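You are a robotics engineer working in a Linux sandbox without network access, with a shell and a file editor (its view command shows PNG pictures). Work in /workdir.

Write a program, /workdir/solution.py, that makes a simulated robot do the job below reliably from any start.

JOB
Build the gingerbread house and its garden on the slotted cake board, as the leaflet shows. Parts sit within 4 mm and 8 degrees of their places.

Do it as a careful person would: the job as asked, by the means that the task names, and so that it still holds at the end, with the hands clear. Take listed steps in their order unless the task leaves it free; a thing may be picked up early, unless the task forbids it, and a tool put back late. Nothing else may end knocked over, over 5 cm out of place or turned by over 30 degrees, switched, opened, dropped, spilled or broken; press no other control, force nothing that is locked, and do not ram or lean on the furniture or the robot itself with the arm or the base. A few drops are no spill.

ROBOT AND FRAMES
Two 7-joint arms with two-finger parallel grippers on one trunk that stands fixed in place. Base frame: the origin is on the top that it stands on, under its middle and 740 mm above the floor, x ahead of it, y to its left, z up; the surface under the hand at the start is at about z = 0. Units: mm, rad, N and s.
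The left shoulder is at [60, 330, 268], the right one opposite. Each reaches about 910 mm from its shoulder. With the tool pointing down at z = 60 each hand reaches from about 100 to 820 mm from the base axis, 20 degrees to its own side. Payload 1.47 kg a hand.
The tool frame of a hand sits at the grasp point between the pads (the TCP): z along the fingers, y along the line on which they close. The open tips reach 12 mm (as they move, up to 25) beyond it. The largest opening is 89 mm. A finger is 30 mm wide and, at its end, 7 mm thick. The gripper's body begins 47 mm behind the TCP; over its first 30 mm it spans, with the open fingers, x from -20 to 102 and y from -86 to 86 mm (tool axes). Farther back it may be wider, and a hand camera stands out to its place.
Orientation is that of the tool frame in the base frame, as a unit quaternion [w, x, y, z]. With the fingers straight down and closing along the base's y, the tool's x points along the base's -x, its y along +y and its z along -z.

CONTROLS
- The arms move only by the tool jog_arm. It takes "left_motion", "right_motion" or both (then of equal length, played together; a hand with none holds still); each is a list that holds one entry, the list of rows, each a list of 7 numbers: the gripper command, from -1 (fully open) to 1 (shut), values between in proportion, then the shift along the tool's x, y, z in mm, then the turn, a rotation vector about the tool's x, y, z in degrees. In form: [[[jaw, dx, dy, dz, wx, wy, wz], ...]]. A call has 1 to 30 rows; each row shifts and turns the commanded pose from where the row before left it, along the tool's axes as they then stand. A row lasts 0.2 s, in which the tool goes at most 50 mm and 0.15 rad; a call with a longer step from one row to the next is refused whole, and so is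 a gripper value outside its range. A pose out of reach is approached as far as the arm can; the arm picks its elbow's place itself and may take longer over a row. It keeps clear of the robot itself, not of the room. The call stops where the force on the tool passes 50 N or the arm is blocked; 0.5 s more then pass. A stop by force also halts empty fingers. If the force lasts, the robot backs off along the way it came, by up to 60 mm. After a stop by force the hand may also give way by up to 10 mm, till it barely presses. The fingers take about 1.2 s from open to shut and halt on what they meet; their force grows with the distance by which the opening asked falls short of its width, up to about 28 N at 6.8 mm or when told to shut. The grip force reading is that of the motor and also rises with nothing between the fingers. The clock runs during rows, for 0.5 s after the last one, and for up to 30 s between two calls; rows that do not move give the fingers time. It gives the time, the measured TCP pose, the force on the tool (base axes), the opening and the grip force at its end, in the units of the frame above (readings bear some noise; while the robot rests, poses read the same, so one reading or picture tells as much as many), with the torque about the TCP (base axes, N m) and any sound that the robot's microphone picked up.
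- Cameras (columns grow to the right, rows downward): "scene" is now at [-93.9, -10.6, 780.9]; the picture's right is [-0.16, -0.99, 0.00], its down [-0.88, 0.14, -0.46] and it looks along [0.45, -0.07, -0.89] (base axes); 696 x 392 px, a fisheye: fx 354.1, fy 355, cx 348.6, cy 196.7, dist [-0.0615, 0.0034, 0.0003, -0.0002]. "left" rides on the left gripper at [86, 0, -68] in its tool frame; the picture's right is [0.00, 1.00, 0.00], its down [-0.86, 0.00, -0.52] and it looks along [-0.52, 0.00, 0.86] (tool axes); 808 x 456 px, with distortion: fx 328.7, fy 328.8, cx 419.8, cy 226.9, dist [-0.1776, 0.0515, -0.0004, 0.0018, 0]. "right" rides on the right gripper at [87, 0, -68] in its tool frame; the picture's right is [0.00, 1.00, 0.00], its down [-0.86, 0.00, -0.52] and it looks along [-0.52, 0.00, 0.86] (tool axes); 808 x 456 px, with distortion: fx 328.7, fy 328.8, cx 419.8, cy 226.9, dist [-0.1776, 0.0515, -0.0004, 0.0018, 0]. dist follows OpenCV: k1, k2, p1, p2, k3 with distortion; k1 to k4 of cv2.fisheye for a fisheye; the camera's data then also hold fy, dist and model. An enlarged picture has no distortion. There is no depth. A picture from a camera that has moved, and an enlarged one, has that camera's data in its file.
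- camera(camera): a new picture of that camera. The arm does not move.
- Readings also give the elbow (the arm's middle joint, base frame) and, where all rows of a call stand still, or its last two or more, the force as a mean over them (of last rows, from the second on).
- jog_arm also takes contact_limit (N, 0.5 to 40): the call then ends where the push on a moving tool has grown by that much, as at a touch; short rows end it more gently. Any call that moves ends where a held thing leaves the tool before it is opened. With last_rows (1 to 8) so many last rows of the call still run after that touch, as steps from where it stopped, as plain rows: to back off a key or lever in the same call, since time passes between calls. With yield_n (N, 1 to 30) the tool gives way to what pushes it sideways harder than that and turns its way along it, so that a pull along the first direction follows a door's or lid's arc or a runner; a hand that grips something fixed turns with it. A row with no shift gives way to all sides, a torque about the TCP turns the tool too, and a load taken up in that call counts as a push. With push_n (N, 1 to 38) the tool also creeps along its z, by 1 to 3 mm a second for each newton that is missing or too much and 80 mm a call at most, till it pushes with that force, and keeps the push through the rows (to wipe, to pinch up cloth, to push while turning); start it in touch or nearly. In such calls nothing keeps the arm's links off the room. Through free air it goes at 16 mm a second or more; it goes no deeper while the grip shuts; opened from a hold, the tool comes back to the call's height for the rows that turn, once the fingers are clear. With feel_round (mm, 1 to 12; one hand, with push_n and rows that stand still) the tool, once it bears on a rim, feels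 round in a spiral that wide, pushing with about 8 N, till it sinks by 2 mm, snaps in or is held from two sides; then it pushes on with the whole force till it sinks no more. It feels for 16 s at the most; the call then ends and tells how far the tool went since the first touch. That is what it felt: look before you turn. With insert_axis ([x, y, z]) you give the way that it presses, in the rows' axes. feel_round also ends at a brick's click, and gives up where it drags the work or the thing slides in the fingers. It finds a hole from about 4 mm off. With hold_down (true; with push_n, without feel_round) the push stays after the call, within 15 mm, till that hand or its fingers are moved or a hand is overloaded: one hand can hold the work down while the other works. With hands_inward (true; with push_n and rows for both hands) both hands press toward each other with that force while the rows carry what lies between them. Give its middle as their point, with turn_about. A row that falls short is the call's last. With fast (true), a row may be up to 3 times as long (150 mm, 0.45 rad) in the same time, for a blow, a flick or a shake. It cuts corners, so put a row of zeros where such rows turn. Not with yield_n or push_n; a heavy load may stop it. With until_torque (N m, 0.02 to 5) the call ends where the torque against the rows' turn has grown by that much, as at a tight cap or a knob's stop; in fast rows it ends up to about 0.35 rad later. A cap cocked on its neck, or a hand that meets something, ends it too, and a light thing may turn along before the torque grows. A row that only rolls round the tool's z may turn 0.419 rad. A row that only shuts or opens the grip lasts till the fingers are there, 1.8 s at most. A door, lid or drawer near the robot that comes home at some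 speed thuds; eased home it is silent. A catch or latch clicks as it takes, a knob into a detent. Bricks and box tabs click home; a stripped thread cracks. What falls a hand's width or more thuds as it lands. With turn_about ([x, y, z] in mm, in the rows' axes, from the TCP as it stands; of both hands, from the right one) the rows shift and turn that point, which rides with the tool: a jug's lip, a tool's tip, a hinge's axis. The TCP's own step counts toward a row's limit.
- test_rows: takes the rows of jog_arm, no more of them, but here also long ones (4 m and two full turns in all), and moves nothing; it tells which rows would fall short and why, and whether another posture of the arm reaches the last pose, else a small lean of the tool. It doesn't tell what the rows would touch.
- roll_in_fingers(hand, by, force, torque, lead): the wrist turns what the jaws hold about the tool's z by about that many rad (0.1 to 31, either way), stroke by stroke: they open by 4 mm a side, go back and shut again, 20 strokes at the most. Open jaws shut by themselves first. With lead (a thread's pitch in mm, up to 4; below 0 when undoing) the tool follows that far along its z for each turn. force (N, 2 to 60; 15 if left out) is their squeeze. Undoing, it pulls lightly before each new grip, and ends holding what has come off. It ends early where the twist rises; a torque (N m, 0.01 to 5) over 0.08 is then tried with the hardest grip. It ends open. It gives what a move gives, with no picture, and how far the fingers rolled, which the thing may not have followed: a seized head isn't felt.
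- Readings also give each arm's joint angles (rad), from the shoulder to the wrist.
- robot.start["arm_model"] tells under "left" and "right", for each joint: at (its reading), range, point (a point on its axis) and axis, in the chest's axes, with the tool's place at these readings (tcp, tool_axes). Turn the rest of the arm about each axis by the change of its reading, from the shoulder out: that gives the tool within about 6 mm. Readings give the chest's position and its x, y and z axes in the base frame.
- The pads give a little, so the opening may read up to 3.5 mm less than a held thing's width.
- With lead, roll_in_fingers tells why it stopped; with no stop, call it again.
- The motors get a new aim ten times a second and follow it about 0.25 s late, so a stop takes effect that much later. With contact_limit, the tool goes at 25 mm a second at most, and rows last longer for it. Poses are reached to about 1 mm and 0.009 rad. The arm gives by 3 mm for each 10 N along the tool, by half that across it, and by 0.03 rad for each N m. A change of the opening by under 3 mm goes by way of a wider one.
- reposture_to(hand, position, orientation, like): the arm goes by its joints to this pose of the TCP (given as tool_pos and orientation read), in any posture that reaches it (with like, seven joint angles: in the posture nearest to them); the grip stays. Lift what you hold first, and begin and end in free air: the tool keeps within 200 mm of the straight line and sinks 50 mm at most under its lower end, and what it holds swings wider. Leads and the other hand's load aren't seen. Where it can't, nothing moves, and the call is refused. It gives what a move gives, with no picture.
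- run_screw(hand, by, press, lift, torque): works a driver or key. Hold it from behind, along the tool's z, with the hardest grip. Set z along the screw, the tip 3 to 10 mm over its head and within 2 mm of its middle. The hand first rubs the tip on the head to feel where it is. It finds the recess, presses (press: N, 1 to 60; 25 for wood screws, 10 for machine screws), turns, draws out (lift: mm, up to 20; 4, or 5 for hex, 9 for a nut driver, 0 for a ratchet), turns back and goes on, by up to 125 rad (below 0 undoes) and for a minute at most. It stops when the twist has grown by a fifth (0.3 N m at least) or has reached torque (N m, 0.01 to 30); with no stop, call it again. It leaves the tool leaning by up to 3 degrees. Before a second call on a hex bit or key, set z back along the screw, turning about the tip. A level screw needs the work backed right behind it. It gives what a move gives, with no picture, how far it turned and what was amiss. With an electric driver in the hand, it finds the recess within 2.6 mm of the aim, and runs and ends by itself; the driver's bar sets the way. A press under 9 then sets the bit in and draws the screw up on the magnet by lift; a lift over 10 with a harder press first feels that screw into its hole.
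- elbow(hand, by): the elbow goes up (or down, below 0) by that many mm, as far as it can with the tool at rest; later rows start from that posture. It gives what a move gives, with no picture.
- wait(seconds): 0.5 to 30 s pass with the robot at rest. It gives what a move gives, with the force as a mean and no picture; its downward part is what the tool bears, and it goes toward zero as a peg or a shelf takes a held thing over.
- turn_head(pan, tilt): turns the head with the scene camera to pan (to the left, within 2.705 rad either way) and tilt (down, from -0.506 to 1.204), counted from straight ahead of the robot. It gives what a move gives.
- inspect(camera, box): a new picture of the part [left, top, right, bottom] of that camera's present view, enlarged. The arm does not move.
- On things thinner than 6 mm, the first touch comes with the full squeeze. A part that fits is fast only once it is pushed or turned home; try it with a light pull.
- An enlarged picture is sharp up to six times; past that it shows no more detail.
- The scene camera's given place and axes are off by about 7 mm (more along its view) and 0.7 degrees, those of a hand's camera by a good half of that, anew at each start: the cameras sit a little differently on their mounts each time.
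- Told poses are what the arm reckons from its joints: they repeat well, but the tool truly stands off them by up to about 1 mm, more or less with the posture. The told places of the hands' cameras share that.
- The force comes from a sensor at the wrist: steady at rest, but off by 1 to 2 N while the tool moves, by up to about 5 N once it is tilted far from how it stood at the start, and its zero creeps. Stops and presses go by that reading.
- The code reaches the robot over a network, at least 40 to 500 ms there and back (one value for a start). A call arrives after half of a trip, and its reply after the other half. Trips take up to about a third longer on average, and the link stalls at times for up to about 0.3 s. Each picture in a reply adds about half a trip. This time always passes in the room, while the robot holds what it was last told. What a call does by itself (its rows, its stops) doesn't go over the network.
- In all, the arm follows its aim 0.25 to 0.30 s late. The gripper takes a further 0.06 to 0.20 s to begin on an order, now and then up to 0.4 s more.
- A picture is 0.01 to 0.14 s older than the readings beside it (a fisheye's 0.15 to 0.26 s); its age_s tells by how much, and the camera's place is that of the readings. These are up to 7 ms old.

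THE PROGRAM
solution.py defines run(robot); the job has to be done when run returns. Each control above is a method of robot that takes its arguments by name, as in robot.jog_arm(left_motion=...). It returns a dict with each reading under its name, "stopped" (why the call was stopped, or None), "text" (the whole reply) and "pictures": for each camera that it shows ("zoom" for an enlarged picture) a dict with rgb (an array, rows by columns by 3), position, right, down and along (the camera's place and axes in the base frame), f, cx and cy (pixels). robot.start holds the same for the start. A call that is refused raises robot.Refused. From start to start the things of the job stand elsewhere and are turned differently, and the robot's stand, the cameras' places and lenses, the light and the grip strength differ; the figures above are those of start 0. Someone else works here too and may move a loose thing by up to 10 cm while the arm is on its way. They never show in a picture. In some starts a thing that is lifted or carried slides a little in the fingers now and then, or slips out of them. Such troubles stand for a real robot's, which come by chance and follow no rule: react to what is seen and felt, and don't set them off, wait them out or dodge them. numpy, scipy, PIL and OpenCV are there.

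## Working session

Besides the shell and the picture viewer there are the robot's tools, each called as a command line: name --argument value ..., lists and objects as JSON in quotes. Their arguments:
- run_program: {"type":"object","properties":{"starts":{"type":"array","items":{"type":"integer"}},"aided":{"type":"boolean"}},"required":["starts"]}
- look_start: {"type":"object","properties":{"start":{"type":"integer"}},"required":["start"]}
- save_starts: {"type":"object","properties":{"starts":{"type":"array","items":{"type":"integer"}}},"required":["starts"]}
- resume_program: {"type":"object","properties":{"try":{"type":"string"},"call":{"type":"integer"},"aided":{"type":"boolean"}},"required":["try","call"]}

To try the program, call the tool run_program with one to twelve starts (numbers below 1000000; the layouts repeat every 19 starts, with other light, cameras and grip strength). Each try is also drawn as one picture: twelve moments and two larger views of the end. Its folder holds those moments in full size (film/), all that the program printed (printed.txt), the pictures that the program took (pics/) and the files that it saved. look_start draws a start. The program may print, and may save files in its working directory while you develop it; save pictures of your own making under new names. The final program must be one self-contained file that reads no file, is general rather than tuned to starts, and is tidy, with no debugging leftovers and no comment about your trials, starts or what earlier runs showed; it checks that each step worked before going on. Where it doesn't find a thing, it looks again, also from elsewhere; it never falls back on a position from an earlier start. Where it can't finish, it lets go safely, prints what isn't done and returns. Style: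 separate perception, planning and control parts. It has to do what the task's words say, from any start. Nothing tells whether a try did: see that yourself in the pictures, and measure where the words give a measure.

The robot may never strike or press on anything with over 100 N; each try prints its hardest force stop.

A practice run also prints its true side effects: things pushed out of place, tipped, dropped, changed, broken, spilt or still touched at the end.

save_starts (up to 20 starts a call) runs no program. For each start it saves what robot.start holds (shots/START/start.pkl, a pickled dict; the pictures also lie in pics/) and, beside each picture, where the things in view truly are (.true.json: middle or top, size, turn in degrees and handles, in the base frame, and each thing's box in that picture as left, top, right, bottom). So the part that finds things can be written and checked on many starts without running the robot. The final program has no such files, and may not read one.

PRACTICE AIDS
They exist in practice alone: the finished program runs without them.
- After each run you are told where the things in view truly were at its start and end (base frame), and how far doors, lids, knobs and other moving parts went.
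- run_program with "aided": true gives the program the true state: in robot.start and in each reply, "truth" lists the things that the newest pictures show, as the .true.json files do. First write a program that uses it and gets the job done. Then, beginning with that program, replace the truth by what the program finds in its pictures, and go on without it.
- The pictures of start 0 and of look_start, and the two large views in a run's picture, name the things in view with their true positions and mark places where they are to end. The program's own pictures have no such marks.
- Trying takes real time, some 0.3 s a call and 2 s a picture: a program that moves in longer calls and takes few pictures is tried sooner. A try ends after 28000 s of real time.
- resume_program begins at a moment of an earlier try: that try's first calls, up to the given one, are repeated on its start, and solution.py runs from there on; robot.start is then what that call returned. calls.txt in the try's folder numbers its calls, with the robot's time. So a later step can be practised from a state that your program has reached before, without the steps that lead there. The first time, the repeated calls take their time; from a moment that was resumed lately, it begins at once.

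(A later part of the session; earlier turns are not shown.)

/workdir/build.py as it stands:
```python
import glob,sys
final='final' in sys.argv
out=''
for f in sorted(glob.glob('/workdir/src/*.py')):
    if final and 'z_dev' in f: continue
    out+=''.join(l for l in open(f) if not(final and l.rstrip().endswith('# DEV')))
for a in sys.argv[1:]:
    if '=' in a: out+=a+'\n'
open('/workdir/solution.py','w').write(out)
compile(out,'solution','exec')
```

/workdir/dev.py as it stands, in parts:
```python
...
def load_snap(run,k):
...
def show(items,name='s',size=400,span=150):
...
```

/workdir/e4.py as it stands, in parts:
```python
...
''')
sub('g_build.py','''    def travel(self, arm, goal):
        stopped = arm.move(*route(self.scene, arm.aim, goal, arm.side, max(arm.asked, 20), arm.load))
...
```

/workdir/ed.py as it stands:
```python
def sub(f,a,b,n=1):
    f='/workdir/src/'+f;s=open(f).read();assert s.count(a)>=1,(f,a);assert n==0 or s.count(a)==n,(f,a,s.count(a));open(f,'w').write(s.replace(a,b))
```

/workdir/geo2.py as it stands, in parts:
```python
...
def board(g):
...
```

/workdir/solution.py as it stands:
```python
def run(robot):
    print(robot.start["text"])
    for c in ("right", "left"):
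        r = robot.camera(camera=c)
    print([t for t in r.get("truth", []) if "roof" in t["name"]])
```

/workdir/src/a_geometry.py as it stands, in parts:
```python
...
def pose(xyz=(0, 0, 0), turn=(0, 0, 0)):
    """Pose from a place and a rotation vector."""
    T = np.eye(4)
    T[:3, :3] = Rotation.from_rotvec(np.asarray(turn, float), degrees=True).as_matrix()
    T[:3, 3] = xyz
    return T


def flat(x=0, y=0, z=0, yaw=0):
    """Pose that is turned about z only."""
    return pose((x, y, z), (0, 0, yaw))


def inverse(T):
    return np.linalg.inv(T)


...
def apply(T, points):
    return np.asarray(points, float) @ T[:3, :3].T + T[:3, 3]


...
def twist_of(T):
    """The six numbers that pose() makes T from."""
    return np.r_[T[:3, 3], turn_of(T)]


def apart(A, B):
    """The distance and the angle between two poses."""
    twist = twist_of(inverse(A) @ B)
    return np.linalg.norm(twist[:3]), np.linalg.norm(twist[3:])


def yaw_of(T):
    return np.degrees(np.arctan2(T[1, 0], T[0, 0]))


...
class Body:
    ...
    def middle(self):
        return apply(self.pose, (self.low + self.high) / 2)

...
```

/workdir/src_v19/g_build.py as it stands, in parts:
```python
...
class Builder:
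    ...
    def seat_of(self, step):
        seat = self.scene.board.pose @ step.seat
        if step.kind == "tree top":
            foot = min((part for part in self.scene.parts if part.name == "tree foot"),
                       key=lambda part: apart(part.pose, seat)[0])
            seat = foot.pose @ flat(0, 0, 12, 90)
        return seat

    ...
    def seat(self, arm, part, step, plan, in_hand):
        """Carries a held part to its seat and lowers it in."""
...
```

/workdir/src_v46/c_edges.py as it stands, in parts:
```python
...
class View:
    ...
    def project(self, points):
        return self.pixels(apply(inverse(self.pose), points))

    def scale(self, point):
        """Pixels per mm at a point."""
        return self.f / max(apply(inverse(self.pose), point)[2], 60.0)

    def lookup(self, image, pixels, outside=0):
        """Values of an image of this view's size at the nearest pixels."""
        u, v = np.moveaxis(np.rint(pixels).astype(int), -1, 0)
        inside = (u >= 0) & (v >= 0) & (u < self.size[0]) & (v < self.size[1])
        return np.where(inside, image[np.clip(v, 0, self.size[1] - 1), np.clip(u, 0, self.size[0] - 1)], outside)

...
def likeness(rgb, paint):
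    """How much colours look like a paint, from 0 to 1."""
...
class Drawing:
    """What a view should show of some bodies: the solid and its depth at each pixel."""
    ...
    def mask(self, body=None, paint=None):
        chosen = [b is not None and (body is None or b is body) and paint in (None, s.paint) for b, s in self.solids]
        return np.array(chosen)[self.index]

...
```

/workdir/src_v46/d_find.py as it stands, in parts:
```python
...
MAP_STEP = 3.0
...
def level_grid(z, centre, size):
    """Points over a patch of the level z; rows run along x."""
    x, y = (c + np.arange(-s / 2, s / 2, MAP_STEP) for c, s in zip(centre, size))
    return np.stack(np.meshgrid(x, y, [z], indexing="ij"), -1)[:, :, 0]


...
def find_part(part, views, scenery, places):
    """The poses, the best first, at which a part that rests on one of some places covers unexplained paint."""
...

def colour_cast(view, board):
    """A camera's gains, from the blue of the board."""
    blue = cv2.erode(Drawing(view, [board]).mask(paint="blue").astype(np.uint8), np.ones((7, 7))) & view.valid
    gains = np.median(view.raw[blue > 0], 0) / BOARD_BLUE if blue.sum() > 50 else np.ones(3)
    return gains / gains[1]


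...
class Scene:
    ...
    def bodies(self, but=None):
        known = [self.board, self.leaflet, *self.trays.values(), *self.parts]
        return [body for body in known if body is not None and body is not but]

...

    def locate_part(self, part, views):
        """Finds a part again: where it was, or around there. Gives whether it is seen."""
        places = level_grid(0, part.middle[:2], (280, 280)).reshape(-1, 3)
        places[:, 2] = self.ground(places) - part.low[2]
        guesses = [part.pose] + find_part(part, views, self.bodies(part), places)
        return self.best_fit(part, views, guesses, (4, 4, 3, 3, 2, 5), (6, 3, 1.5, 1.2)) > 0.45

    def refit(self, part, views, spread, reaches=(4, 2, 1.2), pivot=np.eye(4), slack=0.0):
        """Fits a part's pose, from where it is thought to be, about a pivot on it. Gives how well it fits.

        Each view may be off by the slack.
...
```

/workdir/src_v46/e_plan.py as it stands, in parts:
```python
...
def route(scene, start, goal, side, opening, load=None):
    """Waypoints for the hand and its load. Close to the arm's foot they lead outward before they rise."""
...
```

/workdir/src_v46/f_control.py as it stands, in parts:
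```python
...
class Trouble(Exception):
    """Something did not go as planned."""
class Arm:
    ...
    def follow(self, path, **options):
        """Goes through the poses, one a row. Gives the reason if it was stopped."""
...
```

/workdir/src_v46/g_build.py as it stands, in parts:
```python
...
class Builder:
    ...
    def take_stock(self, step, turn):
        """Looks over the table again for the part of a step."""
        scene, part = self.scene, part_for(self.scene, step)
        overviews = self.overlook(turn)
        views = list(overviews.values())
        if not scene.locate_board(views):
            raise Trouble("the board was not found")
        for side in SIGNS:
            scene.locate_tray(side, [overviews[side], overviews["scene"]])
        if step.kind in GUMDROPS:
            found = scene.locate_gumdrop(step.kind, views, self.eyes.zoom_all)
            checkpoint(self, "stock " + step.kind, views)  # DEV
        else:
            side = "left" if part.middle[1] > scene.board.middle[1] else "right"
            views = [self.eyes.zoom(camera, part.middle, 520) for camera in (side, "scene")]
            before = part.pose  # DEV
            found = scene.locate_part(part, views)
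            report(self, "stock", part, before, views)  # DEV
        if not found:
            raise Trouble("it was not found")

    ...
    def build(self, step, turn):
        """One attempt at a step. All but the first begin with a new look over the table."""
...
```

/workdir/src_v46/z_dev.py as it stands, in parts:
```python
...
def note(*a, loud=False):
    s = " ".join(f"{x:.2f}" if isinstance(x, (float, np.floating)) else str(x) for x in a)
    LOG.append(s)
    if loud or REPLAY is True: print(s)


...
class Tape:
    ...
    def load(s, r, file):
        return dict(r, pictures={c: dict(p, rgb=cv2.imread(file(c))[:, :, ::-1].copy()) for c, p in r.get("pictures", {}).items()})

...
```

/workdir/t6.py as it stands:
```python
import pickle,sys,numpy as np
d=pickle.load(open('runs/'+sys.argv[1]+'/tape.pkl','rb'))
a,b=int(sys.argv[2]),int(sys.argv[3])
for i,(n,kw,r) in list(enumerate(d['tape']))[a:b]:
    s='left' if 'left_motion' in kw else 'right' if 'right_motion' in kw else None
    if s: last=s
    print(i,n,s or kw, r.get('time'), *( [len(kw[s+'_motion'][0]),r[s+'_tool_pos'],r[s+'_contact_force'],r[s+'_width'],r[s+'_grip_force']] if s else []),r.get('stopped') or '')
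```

```bash
cd /workdir; python3 t6.py 048_start313 235 300 | cut -c1-120 | grep -v "inspect\|camera"; cat dev.py | head -70
```

```text
235 jog_arm left 332.9 1 [525.4, 198.1, 55.9] [0.4, 0.4, 0.0] 13.0 0.1 
236 jog_arm left 334.1 1 [525.4, 198.1, 55.9] [0.4, 0.2, 0.3] 7.2 2.6 
237 wait {'seconds': 0.5} 335.3 
238 jog_arm left 336.9 4 [526.2, 198.3, 68.4] [0.4, 0.5, 0.0] 7.2 3.1 
239 jog_arm left 341.5 19 [526.8, -10.2, 98.9] [0.5, 0.1, 0.1] 6.8 2.3 
243 jog_arm left 347.6 16 [528.2, -10.0, 64.7] [0.2, 0.3, 0.1] 6.8 3.1 
247 jog_arm left 351.7 1 [528.3, -10.0, 64.9] [0.4, 0.1, 0.2] 15.5 0.0 
248 jog_arm left 353.4 4 [527.1, -10.2, 119.1] [0.4, 0.4, 0.3] 15.5 0.1 
252 jog_arm left 359.3 11 [451.1, 297.2, 401.6] [0.1, 0.2, -0.2] 88.9 0.1 
253 jog_arm right 362.6 12 [582.3, -280.4, 84.6] [0.0, -0.3, 0.4] 38.5 0.1 
255 jog_arm right 364.3 1 [580.3, -279.4, 56.5] [0.3, -0.2, 0.2] 38.5 0.2 
256 jog_arm right 366.0 5 [580.6, -279.1, 36.9] [0.1, -0.2, 0.2] 38.5 0.1 
258 jog_arm right 367.5 1 [580.7, -279.1, 37.2] [0.1, -0.1, -0.1] 38.5 0.1 
259 jog_arm right 368.6 1 [580.6, -280.4, 36.9] [0.0, -0.1, 0.2] 38.5 0.1 
260 jog_arm right 369.6 1 [580.7, -278.9, 36.9] [0.0, -0.4, 0.4] 38.5 0.1 
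261 jog_arm right 371.7 1 [580.7, -279.0, 36.9] [0.1, -0.3, 0.5] 19.1 6.6 
262 wait {'seconds': 0.5} 372.9 
263 jog_arm right 374.5 4 [580.9, -279.5, 49.1] [0.0, -0.4, -0.2] 19.1 6.2 
264 jog_arm right 377.3 10 [449.9, 2.0, 189.9] [-0.1, -0.1, -0.4] 19.1 6.3 
265 jog_arm right 379.6 7 [451.2, 23.4, 147.5] [0.6, -0.6, 0.0] 19.1 7.3 
269 jog_arm right 385.7 13 [450.3, 23.5, 120.1] [0.9, -0.5, 0.8] 19.1 6.7 
273 jog_arm right 390.1 1 [450.3, 23.5, 120.1] [0.7, -0.8, 0.7] 28.8 0.1 
274 jog_arm right 391.5 3 [450.9, 34.6, 163.6] [0.9, -0.8, 0.6] 28.8 0.1 
278 jog_arm right 397.2 14 [581.7, -391.5, 85.2] [0.2, 0.3, 0.1] 37.4 0.0 
279 jog_arm left 399.2 2 [444.8, 232.4, 401.1] [0.2, 0.2, 0.0] 88.9 0.1 
281 jog_arm right 400.8 1 [580.3, -391.2, 56.6] [0.1, -0.3, 0.3] 37.4 0.1 
282 jog_arm right 402.7 5 [580.4, -391.6, 35.6] [0.3, 0.1, 0.3] 37.4 0.2 
284 jog_arm right 404.5 1 [580.3, -391.6, 36.0] [0.1, -0.8, 1.0] 19.1 6.2 
285 wait {'seconds': 0.5} 405.7 
286 jog_arm right 407.3 4 [580.2, -391.4, 47.8] [0.1, -0.3, -0.8] 19.1 6.2 
287 jog_arm right 410.1 10 [444.7, -63.3, 189.9] [0.2, -0.2, -0.4] 19.1 5.8 
288 jog_arm right 412.4 7 [442.8, -85.1, 146.8] [-0.4, -0.5, -0.4] 19.1 5.6 
292 jog_arm right 418.6 13 [442.4, -82.3, 117.8] [-0.3, 0.0, -0.6] 19.1 5.9 
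296 jog_arm right 423.6 1 [442.3, -82.3, 117.8] [-0.4, 0.2, 0.0] 28.8 0.0 
297 jog_arm right 425.1 3 [441.4, -94.2, 161.5] [0.0, 0.3, -0.1] 28.8 0.2 
import glob
for f in sorted(glob.glob('/workdir/src/*.py')): exec(compile(open(f).read(),f,'exec'))
import pickle,tools,json,time
np.set_printoptions(precision=2,suppress=True,linewidth=200)
def overlay(view,bodies,name=None,paints=('white','blue','brown','red','sugar','tray','wood'),s=1,crop=None):
    dr=Drawing(view,bodies);im=cv2.resize(view.raw,None,fx=s,fy=s,interpolation=cv2.INTER_CUBIC)
    for b in bodies:
        for so,P,px,n in dr.outline(b):
            for p in px: cv2.circle(im,tuple(np.rint(((p+.5)*s-.5)*16).astype(int)),12,(255,0,255) if so.paint!='brown' else (0,255,255),-1,cv2.LINE_AA,4)
    if crop is not None: im=im[int(crop[1]*s):int(crop[3]*s),int(crop[0]*s):int(crop[2]*s)]
    if name: tools.save(name,im)
    return im
def sheet(ims,name,W=1600):
    rows=[];cur=[]
    for im in ims:
        if cur and sum(i.shape[1] for i in cur)+im.shape[1]>W: rows.append(cur);cur=[]
        cur.append(im)
    rows.append(cur);out=[]
    for r in rows:
        h=max(i.shape[0] for i in r);out.append(np.hstack([np.pad(i,((0,h-i.shape[0]),(0,0),(0,0))) for i in r]))
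    W=max(o.shape[1] for o in out)
    tools.save(name,np.vstack([np.pad(o,((0,0),(0,W-o.shape[1]),(0,0))) for o in out]))
def load_snap(run,k):
    run='runs/'+run if not run.startswith('runs/') else run
    d=pickle.load(open(run+'/tape.pkl','rb'));s=d['snaps'][k]
    files=[f for f in sorted(glob.glob(run+"/pics/*.png"),key=lambda f:int(os.path.basename(f).split("_")[0])) if "/000_" not in f]
    pics=[p for n,kw,r in d['tape'][1:] for p in r['pictures'].values()]
    sc=Scene();sc.board.pose=s['board'];sc.leaflet=Body(leaflet_shape(),s['leaflet']);sc.trays={k:Body(tray_shape(k),T) for k,T in s['trays'].items()}
    sc.parts=[Part(n,T) for n,T in s['parts']];vs=[]
    for w in s['views']:
        v=View(dict(pics[w['number']-1],rgb=cv2.imread(files[w['number']-1])[:,:,::-1]),w['camera']);v.pose=w['pose'];v.balance(s['casts'][v.camera])
        n=[i for i,(_,_,r) in enumerate(d['tape']) if i for p in r['pictures']][w['number']-1]
        rd={}
        for _,_,r in d['tape'][:n+1]: rd.update({k:x for k,x in r.items() if x is not None})
        v.arms=[b.at(inverse(v.pose)@b.pose) for b in (Arm(None,side,rd).body() for side in SIGNS)];vs.append(v)
    return sc,vs,s['tag']
def show(items,name='s',size=400,span=150):
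    ims=[]
    for run,k,*rest in items:
        sc,vs,tag=load_snap(run,k);kind=tag.split(' ',1)[-1];c=[p for p in sc.parts if p.name==kind]
        for v in vs:
            if c:
                tools_=[v.pose@h.pose for h in v.arms];p=min(c,key=lambda p:min(np.linalg.norm(p.middle-T[:3,3]) for T in tools_))
                u=v.project(p.middle);r=min(span/2*v.scale(p.middle),230);s=size/2/r
                im=overlay(v,sc.bodies(),s=s);im=np.pad(im,((size,size),(size,size),(0,0)));x,y=np.clip((u*s).astype(int)+size//2,0,np.array(im.shape[1::-1])-size);im=im[y:y+size,x:x+size].copy()
            else: im=overlay(v,sc.bodies(),s=800/v.size[0])
            cv2.putText(im,f'{run[4:]} {k} {v.camera}',(4,16),0,.5,(255,255,0),1);ims.append(im)
    sheet(ims,name,1610 if not c else 3*size+5)
```

```bash
cd /workdir; python3 - <<'E'
from ed import sub
sub('d_find.py','''def colour_cast(view, board):''','''def find_knob(views, scenery, near):
    """Where, around a place, the views agree on the red of a roof panel's knob that is not accounted for."""
    places = np.vstack([level_grid(z, near[:2], (280, 280)).reshape(-1, 3) for z in np.arange(15, 140, MAP_STEP)])
    votes = np.zeros(len(places))
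    for view in views:
        size = KNOB_RADIUS * view.scale(near)
        known = cv2.GaussianBlur(Drawing(view, scenery).mask(paint="red").astype(np.float32), (0, 0), size / 4)
        red = cv2.GaussianBlur(likeness(view.rgb, "red") * (known < 0.05), (0, 0), size / 1.5)
        votes += np.sqrt(view.lookup(red, view.project(places)))
    return places[votes.argmax()]


def colour_cast(view, board):''')
sub('d_find.py','''        guesses = [part.pose] + find_part(part, views, self.bodies(part), places)
''','''        guesses = [part.pose] + find_part(part, views, self.bodies(part), places)
        if part.name == "roof panel":  # it may have dropped onto the house, or lean on something
            knob = flat(*find_knob(views, self.bodies(part), part.middle), yaw_of(self.board.pose))
            guesses += [knob @ pose(turn=(slope, 0, 0)) @ flat(z=-15, yaw=yaw)
                        for yaw in range(0, 180, 15) for slope in (PITCH, -PITCH, 0)]
''')
E
cat > x4.py <<'E'


_travel = Builder.travel
_done = set()
def _hook(self, arm, goal, straightened=False):
    if arm.load is not None and arm.load.name == "roof panel" and id(arm.load) not in _done:
        k = len(_done); f = DROPS[k]
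        level = abs(goal[2, 2]) > 0.95
        if level == (f <= 1):
            _done.add(id(arm.load))
            path = arm.path(route(self.scene, arm.aim, goal, arm.side, 20, arm.load), 10, 3)
            n = round(len(path) * (f if level else f - 1))
            arm.follow(path[:n][::-3][::-1])
            part = arm.load
            arm.asked = 24; arm.follow([arm.aim] + path[n:n + 1]); arm.load = None
            note("DROPPED at", f, part.middle, loud=True)
            raise Trouble("dropped")
    return _travel(self, arm, goal, straightened)
Builder.travel = _hook
_report = report
def report(b, tag, part, before, views):
    _report(b, tag, part, before, views)
    if tag in ("stock", "placed") and len(TAPE.tape) > RESUME[1]: print(LOG[-1][:200], part.middle, twist_of(inverse(b.scene.board.pose) @ part.pose)[3:])
del STEPS[8:]
E
cat > drop.sh <<'E'
python3 build.py 'RESUME=("/workdir/runs/048_start313",263)' "DROPS=($1,$2)" && cat x4.py >> solution.py
E
sh drop.sh 0.85 0.8
```

```text
(no output)
```

resume_program --try "048_start313" --call 263 --aided true

```text
start 313: the program ran to its end; ended at 527 s after 88 calls; force stops 0; side effects: none; picture: runs/050_start313/film.png
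truly, at the start (base frame, mm): slotted cake board middle [497.0, -34.0, 12.0], turned 86.0 degrees; gingerbread door gable middle [435.0, -335.0, 56.0], turned 90.0 degrees; gingerbread window gable middle [390.0, -335.0, 56.0], turned 90.0 degrees; gingerbread side wall middle [480.0, -391.0, 34.0], turned 90.0 degrees; gingerbread roof panel middle [581.0, -391.0, 15.0], turned 90.0 degrees; gingerbread tree foot middle [435.0, 205.0, 35.0], turned 90.0 degrees; gingerbread tree top middle [390.0, 205.0, 43.0], turned 90.0 degrees; gingerbread fence middle [480.0, 201.0, 23.0], turned 90.0 degrees; gingerbread side wall middle [480.0, -279.0, 34.0], turned 90.0 degrees; gingerbread roof panel middle [581.0, -279.0, 15.0], turned 90.0 degrees; gingerbread tree foot middle [435.0, 305.0, 35.0], turned 90.0 degrees; gingerbread tree top middle [390.0, 305.0, 43.0], turned 90.0 degrees; gingerbread fence middle [480.0, 309.0, 23.0], turned 90.0 degrees; gingerbread door middle [525.0, 205.0, 28.0], turned 90.0 degrees; gingerbread heart middle [525.0, 305.0, 27.0], turned 90.0 degrees; peppermint stick middle [573.0, 255.0, 17.0], turned 180.0 degrees
truly, at the end (base frame, mm): slotted cake board middle [497.0, -34.0, 12.0], turned 86.0 degrees; gingerbread door gable middle [493.0, -33.0, 64.0], turned -94.0 degrees; gingerbread window gable middle [400.0, -26.0, 64.0], turned -94.0 degrees; gingerbread side wall middle [451.0, 22.0, 42.0], turned 176.0 degrees; gingerbread roof panel middle [444.0, -69.0, 101.0], turned 86.0 degrees; gingerbread tree foot middle [435.0, 205.0, 35.0], turned 90.0 degrees; gingerbread tree top middle [390.0, 205.0, 43.0], turned 90.0 degrees; gingerbread fence middle [480.0, 201.0, 23.0], turned 90.0 degrees; gingerbread side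 wall middle [443.0, -81.0, 42.0], turned -4.0 degrees; gingerbread roof panel middle [450.0, 10.0, 101.0], turned 86.0 degrees; gingerbread tree foot middle [435.0, 305.0, 35.0], turned 90.0 degrees; gingerbread tree top middle [390.0, 305.0, 43.0], turned 90.0 degrees; gingerbread fence middle [480.0, 309.0, 23.0], turned 90.0 degrees; gingerbread door middle [524.0, -11.0, 36.0], turned -159.0 degrees; gingerbread heart middle [535.0, -107.0, 35.0], turned 86.0 degrees; peppermint stick middle [573.0, 255.0, 17.0], turned 180.0 degrees
DROPPED at 0.85 [470.62 -42.33 162.62]
RETRY dropped
stock#34 [  -6.5    22.49  -60.36   -3.63  -61.66 -168.9 ] agree [(0.89, 73), (0.9, 193)] truth-est [-0.   0.9  0.2] yaw 2.1 tilt 40 [475.01 -71.87  99.77] [40.15 -2.16  0.81]
placed#39 [ 0.04 -0.25  0.62  0.27  0.05  0.2 ] agree [(0.9, 137), (0.94, 120), (0.92, 53)] truth-est [-0.1  0.4  0.7] yaw -0.1 tilt 40 [450.06   9.59 100.28] [  -0.03  -61.88 -168.8 ]
RETRY a move was refused (row 2 steps farther than a row can; nothing moved)
stock#43 [ -37.82   97.74  -93.63    1.52   -6.14 -179.49] agree [(0.94, 243), (0.83, 228)] truth-est [-0.9  1.7 -0.1] yaw -0.1 tilt 0 [ 556.86 -335.65   15.08] [4.03 0.49 3.13]
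placed#48 [ 0.02 -0.42 -0.04 -0.25 -0.08 -0.18] agree [(0.89, 144), (0.96, 134), (0.85, 35)] truth-est [-0.4  0.8  0.8] yaw 0.2 tilt 40 [444.43 -69.81 100.21] [  0.21 -61.89 168.88]
The house and its garden are built.
```

```bash
cd /workdir; sed -i 's/arm.asked = 24; arm.follow(\[arm.aim\] + path\[n:n + 1\])/arm.asked = 24; arm.follow([arm.aim] * 2)/; s/            part = arm.load$//; s/            _done.add(id(arm.load))/            _done.add(id(arm.load)); part = arm.load/' x4.py; sh drop.sh 0.7 0.85
```

```text
(no output)
```

resume_program --try "048_start313" --call 263 --aided true

```text
start 313: the program ran to its end; ended at 545 s after 91 calls; force stops 0; side effects: none; picture: runs/051_start313/film.png
truly, at the start (base frame, mm): slotted cake board middle [497.0, -34.0, 12.0], turned 86.0 degrees; gingerbread door gable middle [435.0, -335.0, 56.0], turned 90.0 degrees; gingerbread window gable middle [390.0, -335.0, 56.0], turned 90.0 degrees; gingerbread side wall middle [480.0, -391.0, 34.0], turned 90.0 degrees; gingerbread roof panel middle [581.0, -391.0, 15.0], turned 90.0 degrees; gingerbread tree foot middle [435.0, 205.0, 35.0], turned 90.0 degrees; gingerbread tree top middle [390.0, 205.0, 43.0], turned 90.0 degrees; gingerbread fence middle [480.0, 201.0, 23.0], turned 90.0 degrees; gingerbread side wall middle [480.0, -279.0, 34.0], turned 90.0 degrees; gingerbread roof panel middle [581.0, -279.0, 15.0], turned 90.0 degrees; gingerbread tree foot middle [435.0, 305.0, 35.0], turned 90.0 degrees; gingerbread tree top middle [390.0, 305.0, 43.0], turned 90.0 degrees; gingerbread fence middle [480.0, 309.0, 23.0], turned 90.0 degrees; gingerbread door middle [525.0, 205.0, 28.0], turned 90.0 degrees; gingerbread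 heart middle [525.0, 305.0, 27.0], turned 90.0 degrees; peppermint stick middle [573.0, 255.0, 17.0], turned 180.0 degrees
truly, at the end (base frame, mm): slotted cake board middle [497.0, -34.0, 12.0], turned 86.0 degrees; gingerbread door gable middle [493.0, -34.0, 64.0], turned -94.0 degrees; gingerbread window gable middle [400.0, -26.0, 64.0], turned -94.0 degrees; gingerbread side wall middle [451.0, 22.0, 42.0], turned 176.0 degrees; gingerbread roof panel middle [444.0, -70.0, 101.0], turned 85.0 degrees; gingerbread tree foot middle [435.0, 205.0, 35.0], turned 90.0 degrees; gingerbread tree top middle [390.0, 205.0, 43.0], turned 90.0 degrees; gingerbread fence middle [480.0, 201.0, 23.0], turned 90.0 degrees; gingerbread side wall middle [444.0, -81.0, 42.0], turned -5.0 degrees; gingerbread roof panel middle [450.0, 10.0, 101.0], turned 85.0 degrees; gingerbread tree foot middle [435.0, 305.0, 35.0], turned 90.0 degrees; gingerbread tree top middle [390.0, 305.0, 43.0], turned 90.0 degrees; gingerbread fence middle [480.0, 309.0, 23.0], turned 90.0 degrees; gingerbread door middle [524.0, -11.0, 36.0], turned -159.0 degrees; gingerbread heart middle [535.0, -106.0, 35.0], turned 86.0 degrees; peppermint stick middle [573.0, 255.0, 17.0], turned 180.0 degrees
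DROPPED at 0.70 [495.1  -96.04 157.34]
RETRY dropped
stock#34 [ -10.6    63.59 -128.01    0.04   -6.65   -7.77] agree [(0.96, 246), (0.93, 223)] truth-est [-0.1  0.1 -0.2] yaw -0.5 tilt 6 [ 504.1  -160.14   29.25] [  9.96   0.13 173.36]
placed#39 [-0.17  0.23  0.34  0.33 -0.38 -0.3 ] agree [(0.92, 129), (0.97, 140), (0.93, 49)] truth-est [-0.3  1.   0.6] yaw -0.4 tilt 40 [450.31   9.03 100.36] [  0.4   61.9  168.58]
DROPPED at 0.85 [ 466.76 -114.57  154.93]
RETRY dropped
stock#43 [   2.63   31.58 -122.89   -0.69   -0.32  -20.14] agree [(0.9, 235), (0.96, 210)] truth-est [-0.5  0.1 -0. ] yaw -0.4 tilt 1 [ 462.48 -146.09   32.04] [  0.33  -0.99 160.51]
placed#48 [ 0.18 -0.1   0.19 -0.31  0.3  -0.32] agree [(0.9, 155), (0.96, 136), (0.83, 29)] truth-est [-0.2  0.2  0.8] yaw -0.5 tilt 40 [444.18 -70.19 100.18] [ -0.26 -61.88 168.6 ]
The house and its garden are built.
```

```bash
cd /workdir; sh drop.sh 1.0 0.93
```

```text
(no output)
```

resume_program --try "048_start313" --call 263 --aided true

```text
start 313: the program ran to its end; ended at 541 s after 86 calls; force stops 0; side effects: none; picture: runs/052_start313/film.png
truly, at the start (base frame, mm): slotted cake board middle [497.0, -34.0, 12.0], turned 86.0 degrees; gingerbread door gable middle [435.0, -335.0, 56.0], turned 90.0 degrees; gingerbread window gable middle [390.0, -335.0, 56.0], turned 90.0 degrees; gingerbread side wall middle [480.0, -391.0, 34.0], turned 90.0 degrees; gingerbread roof panel middle [581.0, -391.0, 15.0], turned 90.0 degrees; gingerbread tree foot middle [435.0, 205.0, 35.0], turned 90.0 degrees; gingerbread tree top middle [390.0, 205.0, 43.0], turned 90.0 degrees; gingerbread fence middle [480.0, 201.0, 23.0], turned 90.0 degrees; gingerbread side wall middle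 [480.0, -279.0, 34.0], turned 90.0 degrees; gingerbread roof panel middle [581.0, -279.0, 15.0], turned 90.0 degrees; gingerbread tree foot middle [435.0, 305.0, 35.0], turned 90.0 degrees; gingerbread tree top middle [390.0, 305.0, 43.0], turned 90.0 degrees; gingerbread fence middle [480.0, 309.0, 23.0], turned 90.0 degrees; gingerbread door middle [525.0, 205.0, 28.0], turned 90.0 degrees; gingerbread heart middle [525.0, 305.0, 27.0], turned 90.0 degrees; peppermint stick middle [573.0, 255.0, 17.0], turned 180.0 degrees
truly, at the end (base frame, mm): slotted cake board middle [497.0, -34.0, 12.0], turned 86.0 degrees; gingerbread door gable middle [494.0, -34.0, 65.0], turned -94.0 degrees; gingerbread window gable middle [398.0, -27.0, 65.0], turned -94.0 degrees; gingerbread side wall middle [451.0, 22.0, 42.0], turned 176.0 degrees; gingerbread roof panel middle [446.0, -70.0, 101.0], turned 86.0 degrees; gingerbread tree foot middle [435.0, 205.0, 35.0], turned 90.0 degrees; gingerbread tree top middle [390.0, 205.0, 43.0], turned 90.0 degrees; gingerbread fence middle [480.0, 201.0, 23.0], turned 90.0 degrees; gingerbread side wall middle [444.0, -81.0, 42.0], turned -4.0 degrees; gingerbread roof panel middle [448.0, 10.0, 101.0], turned 86.0 degrees; gingerbread tree foot middle [435.0, 305.0, 35.0], turned 90.0 degrees; gingerbread tree top middle [390.0, 305.0, 43.0], turned 90.0 degrees; gingerbread fence middle [480.0, 309.0, 23.0], turned 90.0 degrees; gingerbread door middle [524.0, -11.0, 36.0], turned -159.0 degrees; gingerbread heart middle [535.0, -107.0, 35.0], turned 86.0 degrees; peppermint stick middle [573.0, 255.0, 17.0], turned 180.0 degrees
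DROPPED at 1.00 [449.47   1.71 167.04]
RETRY dropped
stock#34 [  0.09   1.44 -63.45   2.69 -68.89 164.94] agree [(0.76, 28), (0.52, 162)] truth-est [1.4 2.3 0.5] yaw -0.4 tilt 40 [449.63   7.75 100.46] [-45.33  -1.77  -1.3 ]
placed#39 [ 0.04  0.4  -0.03  0.25 -0.03  0.05] agree [(0.9, 138), (0.97, 138), (0.92, 78)] truth-est [-0.   0.3  0.8] yaw 0.1 tilt 40 [450.01   8.67 100.2 ] [  -0.07  -61.91 -168.98]
DROPPED at 0.93 [455.73 -88.53 164.54]
RETRY dropped
stock#43 [   7.3    43.64 -135.27   10.1    -0.69  179.63] agree [(0.9, 229), (0.93, 173)] truth-est [-0.6 -0.5 -0.2] yaw -0.2 tilt 6 [ 444.55 -131.51   29.22] [-0.45 -6.49  0.25]
placed#48 [-1.57 -0.08  0.59 -0.32 -0.04 -0.03] agree [(0.92, 101), (0.96, 134), (0.82, 38)] truth-est [0.  0.6 0.5] yaw 0.1 tilt 40 [445.97 -70.6  100.46] [  0.07 -62.03 168.96]
The house and its garden are built.
```

```bash
cd /workdir; sh drop.sh 0.93 1.5
```

```text
(no output)
```

resume_program --try "048_start313" --call 263 --aided true

```text
start 313: the program ran to its end; ended at 557 s after 99 calls; force stops 0; side effects: none; picture: runs/053_start313/film.png
truly, at the start (base frame, mm): slotted cake board middle [497.0, -34.0, 12.0], turned 86.0 degrees; gingerbread door gable middle [435.0, -335.0, 56.0], turned 90.0 degrees; gingerbread window gable middle [390.0, -335.0, 56.0], turned 90.0 degrees; gingerbread side wall middle [480.0, -391.0, 34.0], turned 90.0 degrees; gingerbread roof panel middle [581.0, -391.0, 15.0], turned 90.0 degrees; gingerbread tree foot middle [435.0, 205.0, 35.0], turned 90.0 degrees; gingerbread tree top middle [390.0, 205.0, 43.0], turned 90.0 degrees; gingerbread fence middle [480.0, 201.0, 23.0], turned 90.0 degrees; gingerbread side wall middle [480.0, -279.0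, 34.0], turned 90.0 degrees; gingerbread roof panel middle [581.0, -279.0, 15.0], turned 90.0 degrees; gingerbread tree foot middle [435.0, 305.0, 35.0], turned 90.0 degrees; gingerbread tree top middle [390.0, 305.0, 43.0], turned 90.0 degrees; gingerbread fence middle [480.0, 309.0, 23.0], turned 90.0 degrees; gingerbread door middle [525.0, 205.0, 28.0], turned 90.0 degrees; gingerbread heart middle [525.0, 305.0, 27.0], turned 90.0 degrees; peppermint stick middle [573.0, 255.0, 17.0], turned 180.0 degrees
truly, at the end (base frame, mm): slotted cake board middle [497.0, -34.0, 12.0], turned 86.0 degrees; gingerbread door gable middle [494.0, -33.0, 65.0], turned -94.0 degrees; gingerbread window gable middle [401.0, -27.0, 64.0], turned -94.0 degrees; gingerbread side wall middle [451.0, 22.0, 42.0], turned 176.0 degrees; gingerbread roof panel middle [444.0, -70.0, 101.0], turned 86.0 degrees; gingerbread tree foot middle [435.0, 205.0, 35.0], turned 90.0 degrees; gingerbread tree top middle [390.0, 205.0, 43.0], turned 90.0 degrees; gingerbread fence middle [480.0, 201.0, 23.0], turned 90.0 degrees; gingerbread side wall middle [444.0, -81.0, 42.0], turned -4.0 degrees; gingerbread roof panel middle [451.0, 10.0, 101.0], turned 86.0 degrees; gingerbread tree foot middle [435.0, 305.0, 35.0], turned 90.0 degrees; gingerbread tree top middle [390.0, 305.0, 43.0], turned 90.0 degrees; gingerbread fence middle [480.0, 309.0, 23.0], turned 90.0 degrees; gingerbread door middle [524.0, -11.0, 36.0], turned -159.0 degrees; gingerbread heart middle [535.0, -107.0, 35.0], turned 86.0 degrees; peppermint stick middle [573.0, 255.0, 17.0], turned 180.0 degrees
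DROPPED at 0.93 [461.92 -25.18 164.47]
RETRY dropped
stock#34 [   1.11  -24.78  -62.27    1.25   69.38 -165.92] agree [(0.83, 64), (0.6, 165)] truth-est [-0.1  1.9  1.9] yaw -0.1 tilt 40 [463.07   7.09  99.08] [-45.37   0.63   0.5 ]
placed#39 [-0.83  0.32  0.44  0.37  0.19  0.29] agree [(0.95, 158), (0.97, 151), (0.63, 72)] truth-est [0.1 1.  0.5] yaw -0.3 tilt 40 [450.87   8.99 100.49] [   0.13  -62.   -168.63]
RETRY a move was refused (row 2 steps farther than a row can; nothing moved)
stock#46 [-0.02  0.29 -2.77 -3.1  -0.2  -0.3 ] agree [(0.94, 246), (0.83, 235)] truth-est [-0.9  1.9  0.5] yaw -0.6 tilt 0 [ 581.91 -392.93   14.47] [  -0.18    5.87 -176.23]
placed#51 [ 0.32 -0.19  0.24 -0.31 -0.44  0.27] agree [(0.89, 141), (0.96, 134), (0.85, 33)] truth-est [-0.2  0.2  0.7] yaw -0.4 tilt 40 [444.18 -70.16 100.27] [  -0.51   61.88 -168.6 ]
The house and its garden are built.
```

```bash
cd /workdir; sh drop.sh 0.77 0.72
```

```text
(no output)
```

resume_program --try "048_start313" --call 263 --aided true

```text
start 313: the program ran to its end; ended at 538 s after 91 calls; force stops 0; side effects: none; picture: runs/054_start313/film.png
truly, at the start (base frame, mm): slotted cake board middle [497.0, -34.0, 12.0], turned 86.0 degrees; gingerbread door gable middle [435.0, -335.0, 56.0], turned 90.0 degrees; gingerbread window gable middle [390.0, -335.0, 56.0], turned 90.0 degrees; gingerbread side wall middle [480.0, -391.0, 34.0], turned 90.0 degrees; gingerbread roof panel middle [581.0, -391.0, 15.0], turned 90.0 degrees; gingerbread tree foot middle [435.0, 205.0, 35.0], turned 90.0 degrees; gingerbread tree top middle [390.0, 205.0, 43.0], turned 90.0 degrees; gingerbread fence middle [480.0, 201.0, 23.0], turned 90.0 degrees; gingerbread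 side wall middle [480.0, -279.0, 34.0], turned 90.0 degrees; gingerbread roof panel middle [581.0, -279.0, 15.0], turned 90.0 degrees; gingerbread tree foot middle [435.0, 305.0, 35.0], turned 90.0 degrees; gingerbread tree top middle [390.0, 305.0, 43.0], turned 90.0 degrees; gingerbread fence middle [480.0, 309.0, 23.0], turned 90.0 degrees; gingerbread door middle [525.0, 205.0, 28.0], turned 90.0 degrees; gingerbread heart middle [525.0, 305.0, 27.0], turned 90.0 degrees; peppermint stick middle [573.0, 255.0, 17.0], turned 180.0 degrees
truly, at the end (base frame, mm): slotted cake board middle [497.0, -34.0, 12.0], turned 86.0 degrees; gingerbread door gable middle [494.0, -33.0, 64.0], turned -94.0 degrees; gingerbread window gable middle [400.0, -26.0, 64.0], turned -94.0 degrees; gingerbread side wall middle [451.0, 22.0, 42.0], turned 176.0 degrees; gingerbread roof panel middle [444.0, -69.0, 101.0], turned 86.0 degrees; gingerbread tree foot middle [435.0, 205.0, 35.0], turned 90.0 degrees; gingerbread tree top middle [390.0, 205.0, 43.0], turned 90.0 degrees; gingerbread fence middle [480.0, 201.0, 23.0], turned 90.0 degrees; gingerbread side wall middle [444.0, -81.0, 42.0], turned -4.0 degrees; gingerbread roof panel middle [451.0, 10.0, 101.0], turned 86.0 degrees; gingerbread tree foot middle [435.0, 305.0, 35.0], turned 90.0 degrees; gingerbread tree top middle [390.0, 305.0, 43.0], turned 90.0 degrees; gingerbread fence middle [480.0, 309.0, 23.0], turned 90.0 degrees; gingerbread door middle [524.0, -11.0, 36.0], turned -159.0 degrees; gingerbread heart middle [534.0, -107.0, 35.0], turned 86.0 degrees; peppermint stick middle [573.0, 255.0, 17.0], turned 180.0 degrees
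DROPPED at 0.77 [487.1  -78.01 159.34]
RETRY dropped
stock#34 [   4.05   74.78 -127.92    0.04   -0.25  -18.17] agree [(0.96, 231), (0.96, 241)] truth-est [-0.5  0.4  0.6] yaw 0.1 tilt 0 [ 479.47 -152.44   31.38] [  0.25   0.   162.99]
placed#39 [-0.85  0.14  0.6   0.34 -0.22 -0.17] agree [(0.96, 155), (0.97, 135), (0.82, 45)] truth-est [0.  0.8 0.5] yaw 0.4 tilt 40 [450.98   9.22 100.51] [  0.23  61.98 168.74]
DROPPED at 0.72 [ 484.55 -157.71  137.18]
RETRY dropped
stock#43 [  -1.75   10.84 -109.74    1.62  -38.33 -171.67] agree [(0.96, 246), (0.92, 242)] truth-est [-1.   0.1  0.5] yaw -0.3 tilt 25 [ 486.   -173.14   26.46] [25.13  1.25  5.29]
placed#48 [ 0.31 -0.39  0.02 -0.23 -0.2  -0.3 ] agree [(0.84, 140), (0.96, 132), (0.83, 30)] truth-est [-0.2  0.9  0.8] yaw 0.2 tilt 40 [444.16 -69.85 100.23] [  0.45 -61.82 168.82]
The house and its garden are built.
```

```bash
cd /workdir; python3 - <<'E'
s=open('dev.py').read()
s=s.replace('''    pics=[p for n,kw,r in d['tape'][1:] for p in r['pictures'].values()]
''','''    pics=[p for n,kw,r in d['tape'][1:] for p in r['pictures'].values()]
    if len(files)<len(pics):
        old=[f for f in sorted(glob.glob(BASE+"/pics/*.png"),key=lambda f:int(os.path.basename(f).split("_")[0])) if "/000_" not in f]
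        files=old[:len(pics)-len(files)]+files
''').replace("def load_snap","BASE='runs/048_start313'\ndef load_snap")
open('dev.py','w').write(s)
E
cat > t32.py <<'E'
from dev import *
for run in ('052_start313','053_start313','050_start313'):
    sc,vs,tag=load_snap(run,34)
    part=min((p for p in sc.parts if p.name=='roof panel'),key=lambda p:-p.middle[2])
    print(run,tag,part.middle,twist_of(inverse(sc.board.pose)@part.pose), 'knob',apply(part.pose,(0,0,15)),'found',find_knob(vs,sc.bodies(part),part.middle))
    for k in range(3):
        q=sc.refit(part,vs,(4,4,3,3,2,5),(6,3,1.5,1.2)); print('  ',q,part.middle,np.degrees(np.arccos(part.pose[2,2])))
show([('052_start313',34),('053_start313',34)],size=400,span=200)
E
python3 t32.py
```

```text
052_start313 stock roof panel [449.63   7.75 100.46] [-50.15  30.93  93.09 -45.33  -1.77  -1.3 ] knob [449.77  10.95 103.62] found [453.63   5.75 102.  ]
   0.5721649484536082 [449.47   7.71 100.82] 45.53921183968395
   0.5699481865284974 [449.45   7.71 100.86] 45.54983783298676
   0.5699481865284974 [449.44   7.71 100.86] 45.55026002737755
053_start313 stock roof panel [463.07   7.09  99.08] [-36.97  31.23  91.71 -45.37   0.63   0.5 ] knob [463.33  10.28 102.25] found [467.07   5.09  99.  ]
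   0.6567796610169492 [463.07   7.09  99.21] 45.43617191677084
   0.6567796610169492 [463.07   7.09  99.22] 45.437155641265925
   0.6567796610169492 [463.07   7.09  99.22] 45.43716492157623
050_start313 stock roof panel [475.01 -71.87  99.77] [-19.05 -32.43  91.75  40.15  -2.16   0.81] knob [474.67 -74.75 103.2 ] found [479.01 -70.87  96.  ]
   0.9117647058823529 [475.   -71.88  99.81] 40.1923953328538
   0.9117647058823529 [475.   -71.88  99.81] 40.192297938844135
   0.9117647058823529 [475.   -71.88  99.81] 40.192297036338346
```

View /workdir/v/s.png

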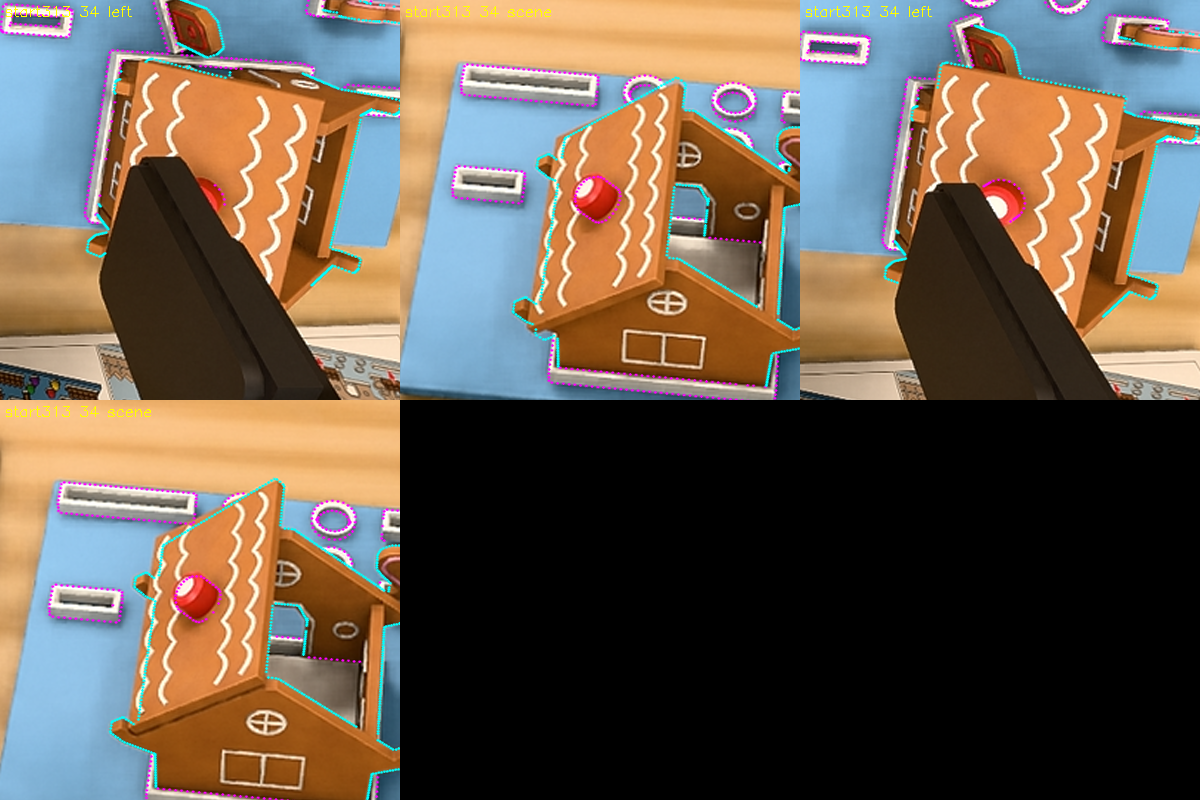

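```bash
cd /workdir; sed -i 's/flat(z=-15, yaw=yaw)/flat(z=-8, yaw=yaw)/' src/d_find.py; cat > t32.py <<'E'
from dev import *
import re
for run in ('050','051','052','053','054'):
    run+='_start313'
    d=pickle.load(open('runs/'+run+'/tape.pkl','rb'))
    for k,s in enumerate(d['snaps']):
        if s['tag']=='stock roof panel':
            sc,vs,tag=load_snap(run,k)
            prev=[T for n,T in d['snaps'][k-1]['parts'] if n=='roof panel']
            parts=[p for p in sc.parts if p.name=='roof panel']
            i=int(np.argmax([apart(a,p.pose)[0] for a,p in zip(prev,parts)])); part=parts[i]
            was=part.middle
            part.pose=flat(*(was+(10,30,0))[:2],160)
            t=time.time(); ok=sc.locate_part(part,vs)
            print(run,k,ok,was,part.middle,'tilt %.1f'%np.degrees(np.arccos(part.pose[2,2])),'q %.2f'%sc.refit(part,vs,(1,1,1,1,1,1),(1.2,)),'%.1fs'%(time.time()-t))
E
python3 t32.py
```

```text
050_start313 34 True [475.01 -71.87  99.77] [474.99 -71.87  99.81] tilt 40.2 q 0.91 5.0s
050_start313 43 True [ 556.86 -335.65   15.08] [ 556.81 -335.62   15.18] tilt 4.0 q 0.88 3.1s
051_start313 34 True [ 504.1  -160.14   29.25] [ 504.11 -160.13   29.24] tilt 6.6 q 0.96 2.9s
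051_start313 43 True [ 462.48 -146.09   32.04] [ 462.57 -146.17   32.1 ] tilt 1.0 q 0.94 5.9s
052_start313 34 True [449.63   7.75 100.46] [450.66   9.42 100.71] tilt 40.3 q 0.81 7.1s
052_start313 43 True [ 444.55 -131.51   29.22] [ 444.48 -131.48   29.22] tilt 6.6 q 0.94 3.9s
053_start313 34 True [463.07   7.09  99.08] [463.39   8.61 100.87] tilt 40.4 q 0.84 5.7s
053_start313 46 True [ 581.91 -392.93   14.47] [ 582.03 -392.84   14.56] tilt 3.7 q 0.89 2.3s
054_start313 34 True [ 479.47 -152.44   31.38] [ 479.4  -152.37   31.39] tilt 0.3 q 0.96 4.3s
054_start313 43 True [ 486.   -173.14   26.46] [ 486.12 -173.24   26.37] tilt 24.2 q 0.95 3.1s
```

```bash
cd /workdir; python3 - <<'E'
from ed import sub
sub('d_find.py','''    def locate_part(self, part, views):
        """Finds a part again: where it was, or around there. Gives whether it is seen."""''','''    def locate_part(self, part, views, seat):
        """Finds a part again: where it was, around there, or dropped into its seat. Gives whether it is seen."""''')
sub('d_find.py','''find_part(part, views, self.bodies(part), places)
''','''find_part(part, views, self.bodies(part), places) + [seat]
''')
sub('g_build.py','''            found = scene.locate_part(part, views)
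''','''            anchor, on_anchor = seat_of(scene, step)
            found = scene.locate_part(part, views, anchor.pose @ on_anchor)
''')
E
awk -v pat="stick" '/^=====/{on=($0~pat)} on' runs/048_start313/log.txt | grep -v "^fits\|^aside\|guess\|other" | cut -c1-170;  python3 t6.py 048_start313 300 335 | cut -c1-120 | grep -v "inspect\|camera"; for f in runs/0[234]*/log.txt; do awk '/^=====/{on=($0~"stick")} on&&/RETRY/{print FILENAME,$0}' $f; done
```

```text
===== peppermint stick 425.10
plan left grip [-0.    0.   21.45  0.   -0.    0.  ] open 22 cost 32.89
travel right [ 447.24 -227.25  301.77] -270.00 miss [-0.34  0.25  0.13] 0.24 stretch 413.93 elbow [25.0, -348.0, 563.0] [ 0.29 -0.31 -0.14] None
travel left [573.22 254.35  82.45] 90.02 miss [-0.02 -0.45 -0.25] 0.29 stretch 447.01 elbow [198.0, 219.1, 508.0] [ 0.89  0.5  -0.81] None
pre#41 [-0.17 -1.09 -0.12 -0.    0.19  0.03] agree [(0.93, 144)] truth-est [-1.3  0.8  0.1] yaw -0.0 tilt 90
down None [ 0.19 -0.05  0.17] [0.1 0.3 0.3]
pre#42 [ 1.02  0.22 -0.15  0.    0.03  0.01] agree [(0.63, 143)] truth-est [-1.1 -0.2  0.3] yaw -0.1 tilt 90
grip 11.10 11.90 0.40 0.70 [0.1 0.5 0.2]
grip 10.99 11.50 2.50 2.00 [0.2 0.4 0.2]
travel left [448.4  -30.67 177.07] 175.92 miss [-1.2   0.27 -0.57] 0.26 stretch 480.11 elbow [79.8, 163.0, 513.0] [ 1.74  0.51 -1.16] None
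held#43 [-1.08 -0.86  0.04 -0.08 -0.23  0.03] agree [(0.78, 82), (0.9, 56), (0.69, 110)] truth-est [-0.   0.9 -0.2] yaw 1.1 tilt 90
lower None [-0.22  0.13  0.61] [0.4 0.4 0. ] w 11.50
held#44 [-0.19 -0.15 -0.44 -0.02 -0.05  0.17] agree [(0.85, 83), (0.9, 56), (0.58, 111)] truth-est [-0.   0.3 -0.3] yaw 1.1 tilt 90
placed#45 [ 0.26  0.05 -0.16  0.17  0.07 -0.44] agree [(0.9, 144), (0.95, 146), (0.64, 120)] truth-est [ 0.   0.6 -0.3] yaw -0.5 tilt 90
301 jog_arm right 430.3 12 [446.9, -227.0, 301.9] [-0.5, 0.1, 0.1] 88.9 0.0 
302 jog_arm left 435.7 23 [573.2, 253.9, 82.2] [0.1, 0.4, 0.1] 21.6 0.0 
304 jog_arm left 437.2 1 [574.4, 254.1, 55.9] [0.5, 0.3, 0.1] 21.6 0.1 
305 jog_arm left 438.8 4 [574.5, 254.2, 38.5] [0.1, 0.3, 0.3] 21.6 0.1 
307 jog_arm left 440.2 1 [574.3, 254.1, 38.4] [0.2, 0.5, 0.1] 21.6 0.2 
308 jog_arm left 441.6 1 [574.2, 254.1, 38.4] [-0.1, 0.7, 0.3] 11.9 0.7 
309 wait {'seconds': 0.5} 443.1 
310 jog_arm left 444.3 1 [574.3, 254.1, 38.4] [0.4, 0.5, 0.0] 17.6 0.2 
311 jog_arm left 445.4 1 [574.3, 254.1, 38.3] [0.1, 0.4, 0.2] 11.5 2.0 
312 wait {'seconds': 0.5} 446.7 
313 jog_arm left 448.1 3 [574.1, 254.3, 50.1] [0.4, 0.4, -0.2] 11.5 2.0 
314 jog_arm left 451.9 15 [447.2, -30.4, 176.5] [0.5, 0.3, -0.1] 11.5 1.7 
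318 jog_arm left 457.5 12 [446.2, -30.8, 148.9] [0.4, 0.4, 0.0] 11.5 2.1 
322 jog_arm left 461.0 1 [446.2, -30.8, 148.8] [0.6, 0.4, 0.1] 21.6 0.0 
323 jog_arm left 462.4 3 [445.7, -30.8, 193.1] [0.4, 0.4, 0.1] 21.6 0.0 
327 jog_arm right 466.3 3 [474.7, -337.5, 302.3] [-0.4, 0.0, 0.0] 88.9 0.1 
328 jog_arm left 469.5 12 [435.9, 204.2, 124.5] [0.2, 0.4, 0.2] 17.6 0.1 
329 jog_arm left 470.9 3 [436.0, 205.1, 224.5] [0.1, 0.5, 0.1] 17.6 0.0 
330 reposture_to {'hand': 'left', 'position': [436.0, 205.1, 224.5], 'orientation': [0.002, -0.707, 0.708, -0.003], 'lik
331 jog_arm left 474.4 4 [435.1, 205.5, 125.6] [0.3, 0.6, 0.1] 17.6 0.0 
333 jog_arm left 475.9 1 [437.0, 203.2, 98.9] [0.3, 0.5, 0.0] 17.6 0.0 
334 jog_arm left 478.4 8 [436.7, 203.6, 62.1] [0.5, 0.3, 0.1] 17.3 0.0 
```

```bash
cd /workdir; sed 's/arm.load.name == "roof panel"/arm.load.name == "peppermint stick"/; s/del STEPS\[8:\]/del STEPS[9:]/' x4.py > x5.py; python3 build.py 'RESUME=("/workdir/runs/048_start313",313)' "DROPS=(1.0,1.0)" && cat x5.py >> solution.py
```

```text
(no output)
```

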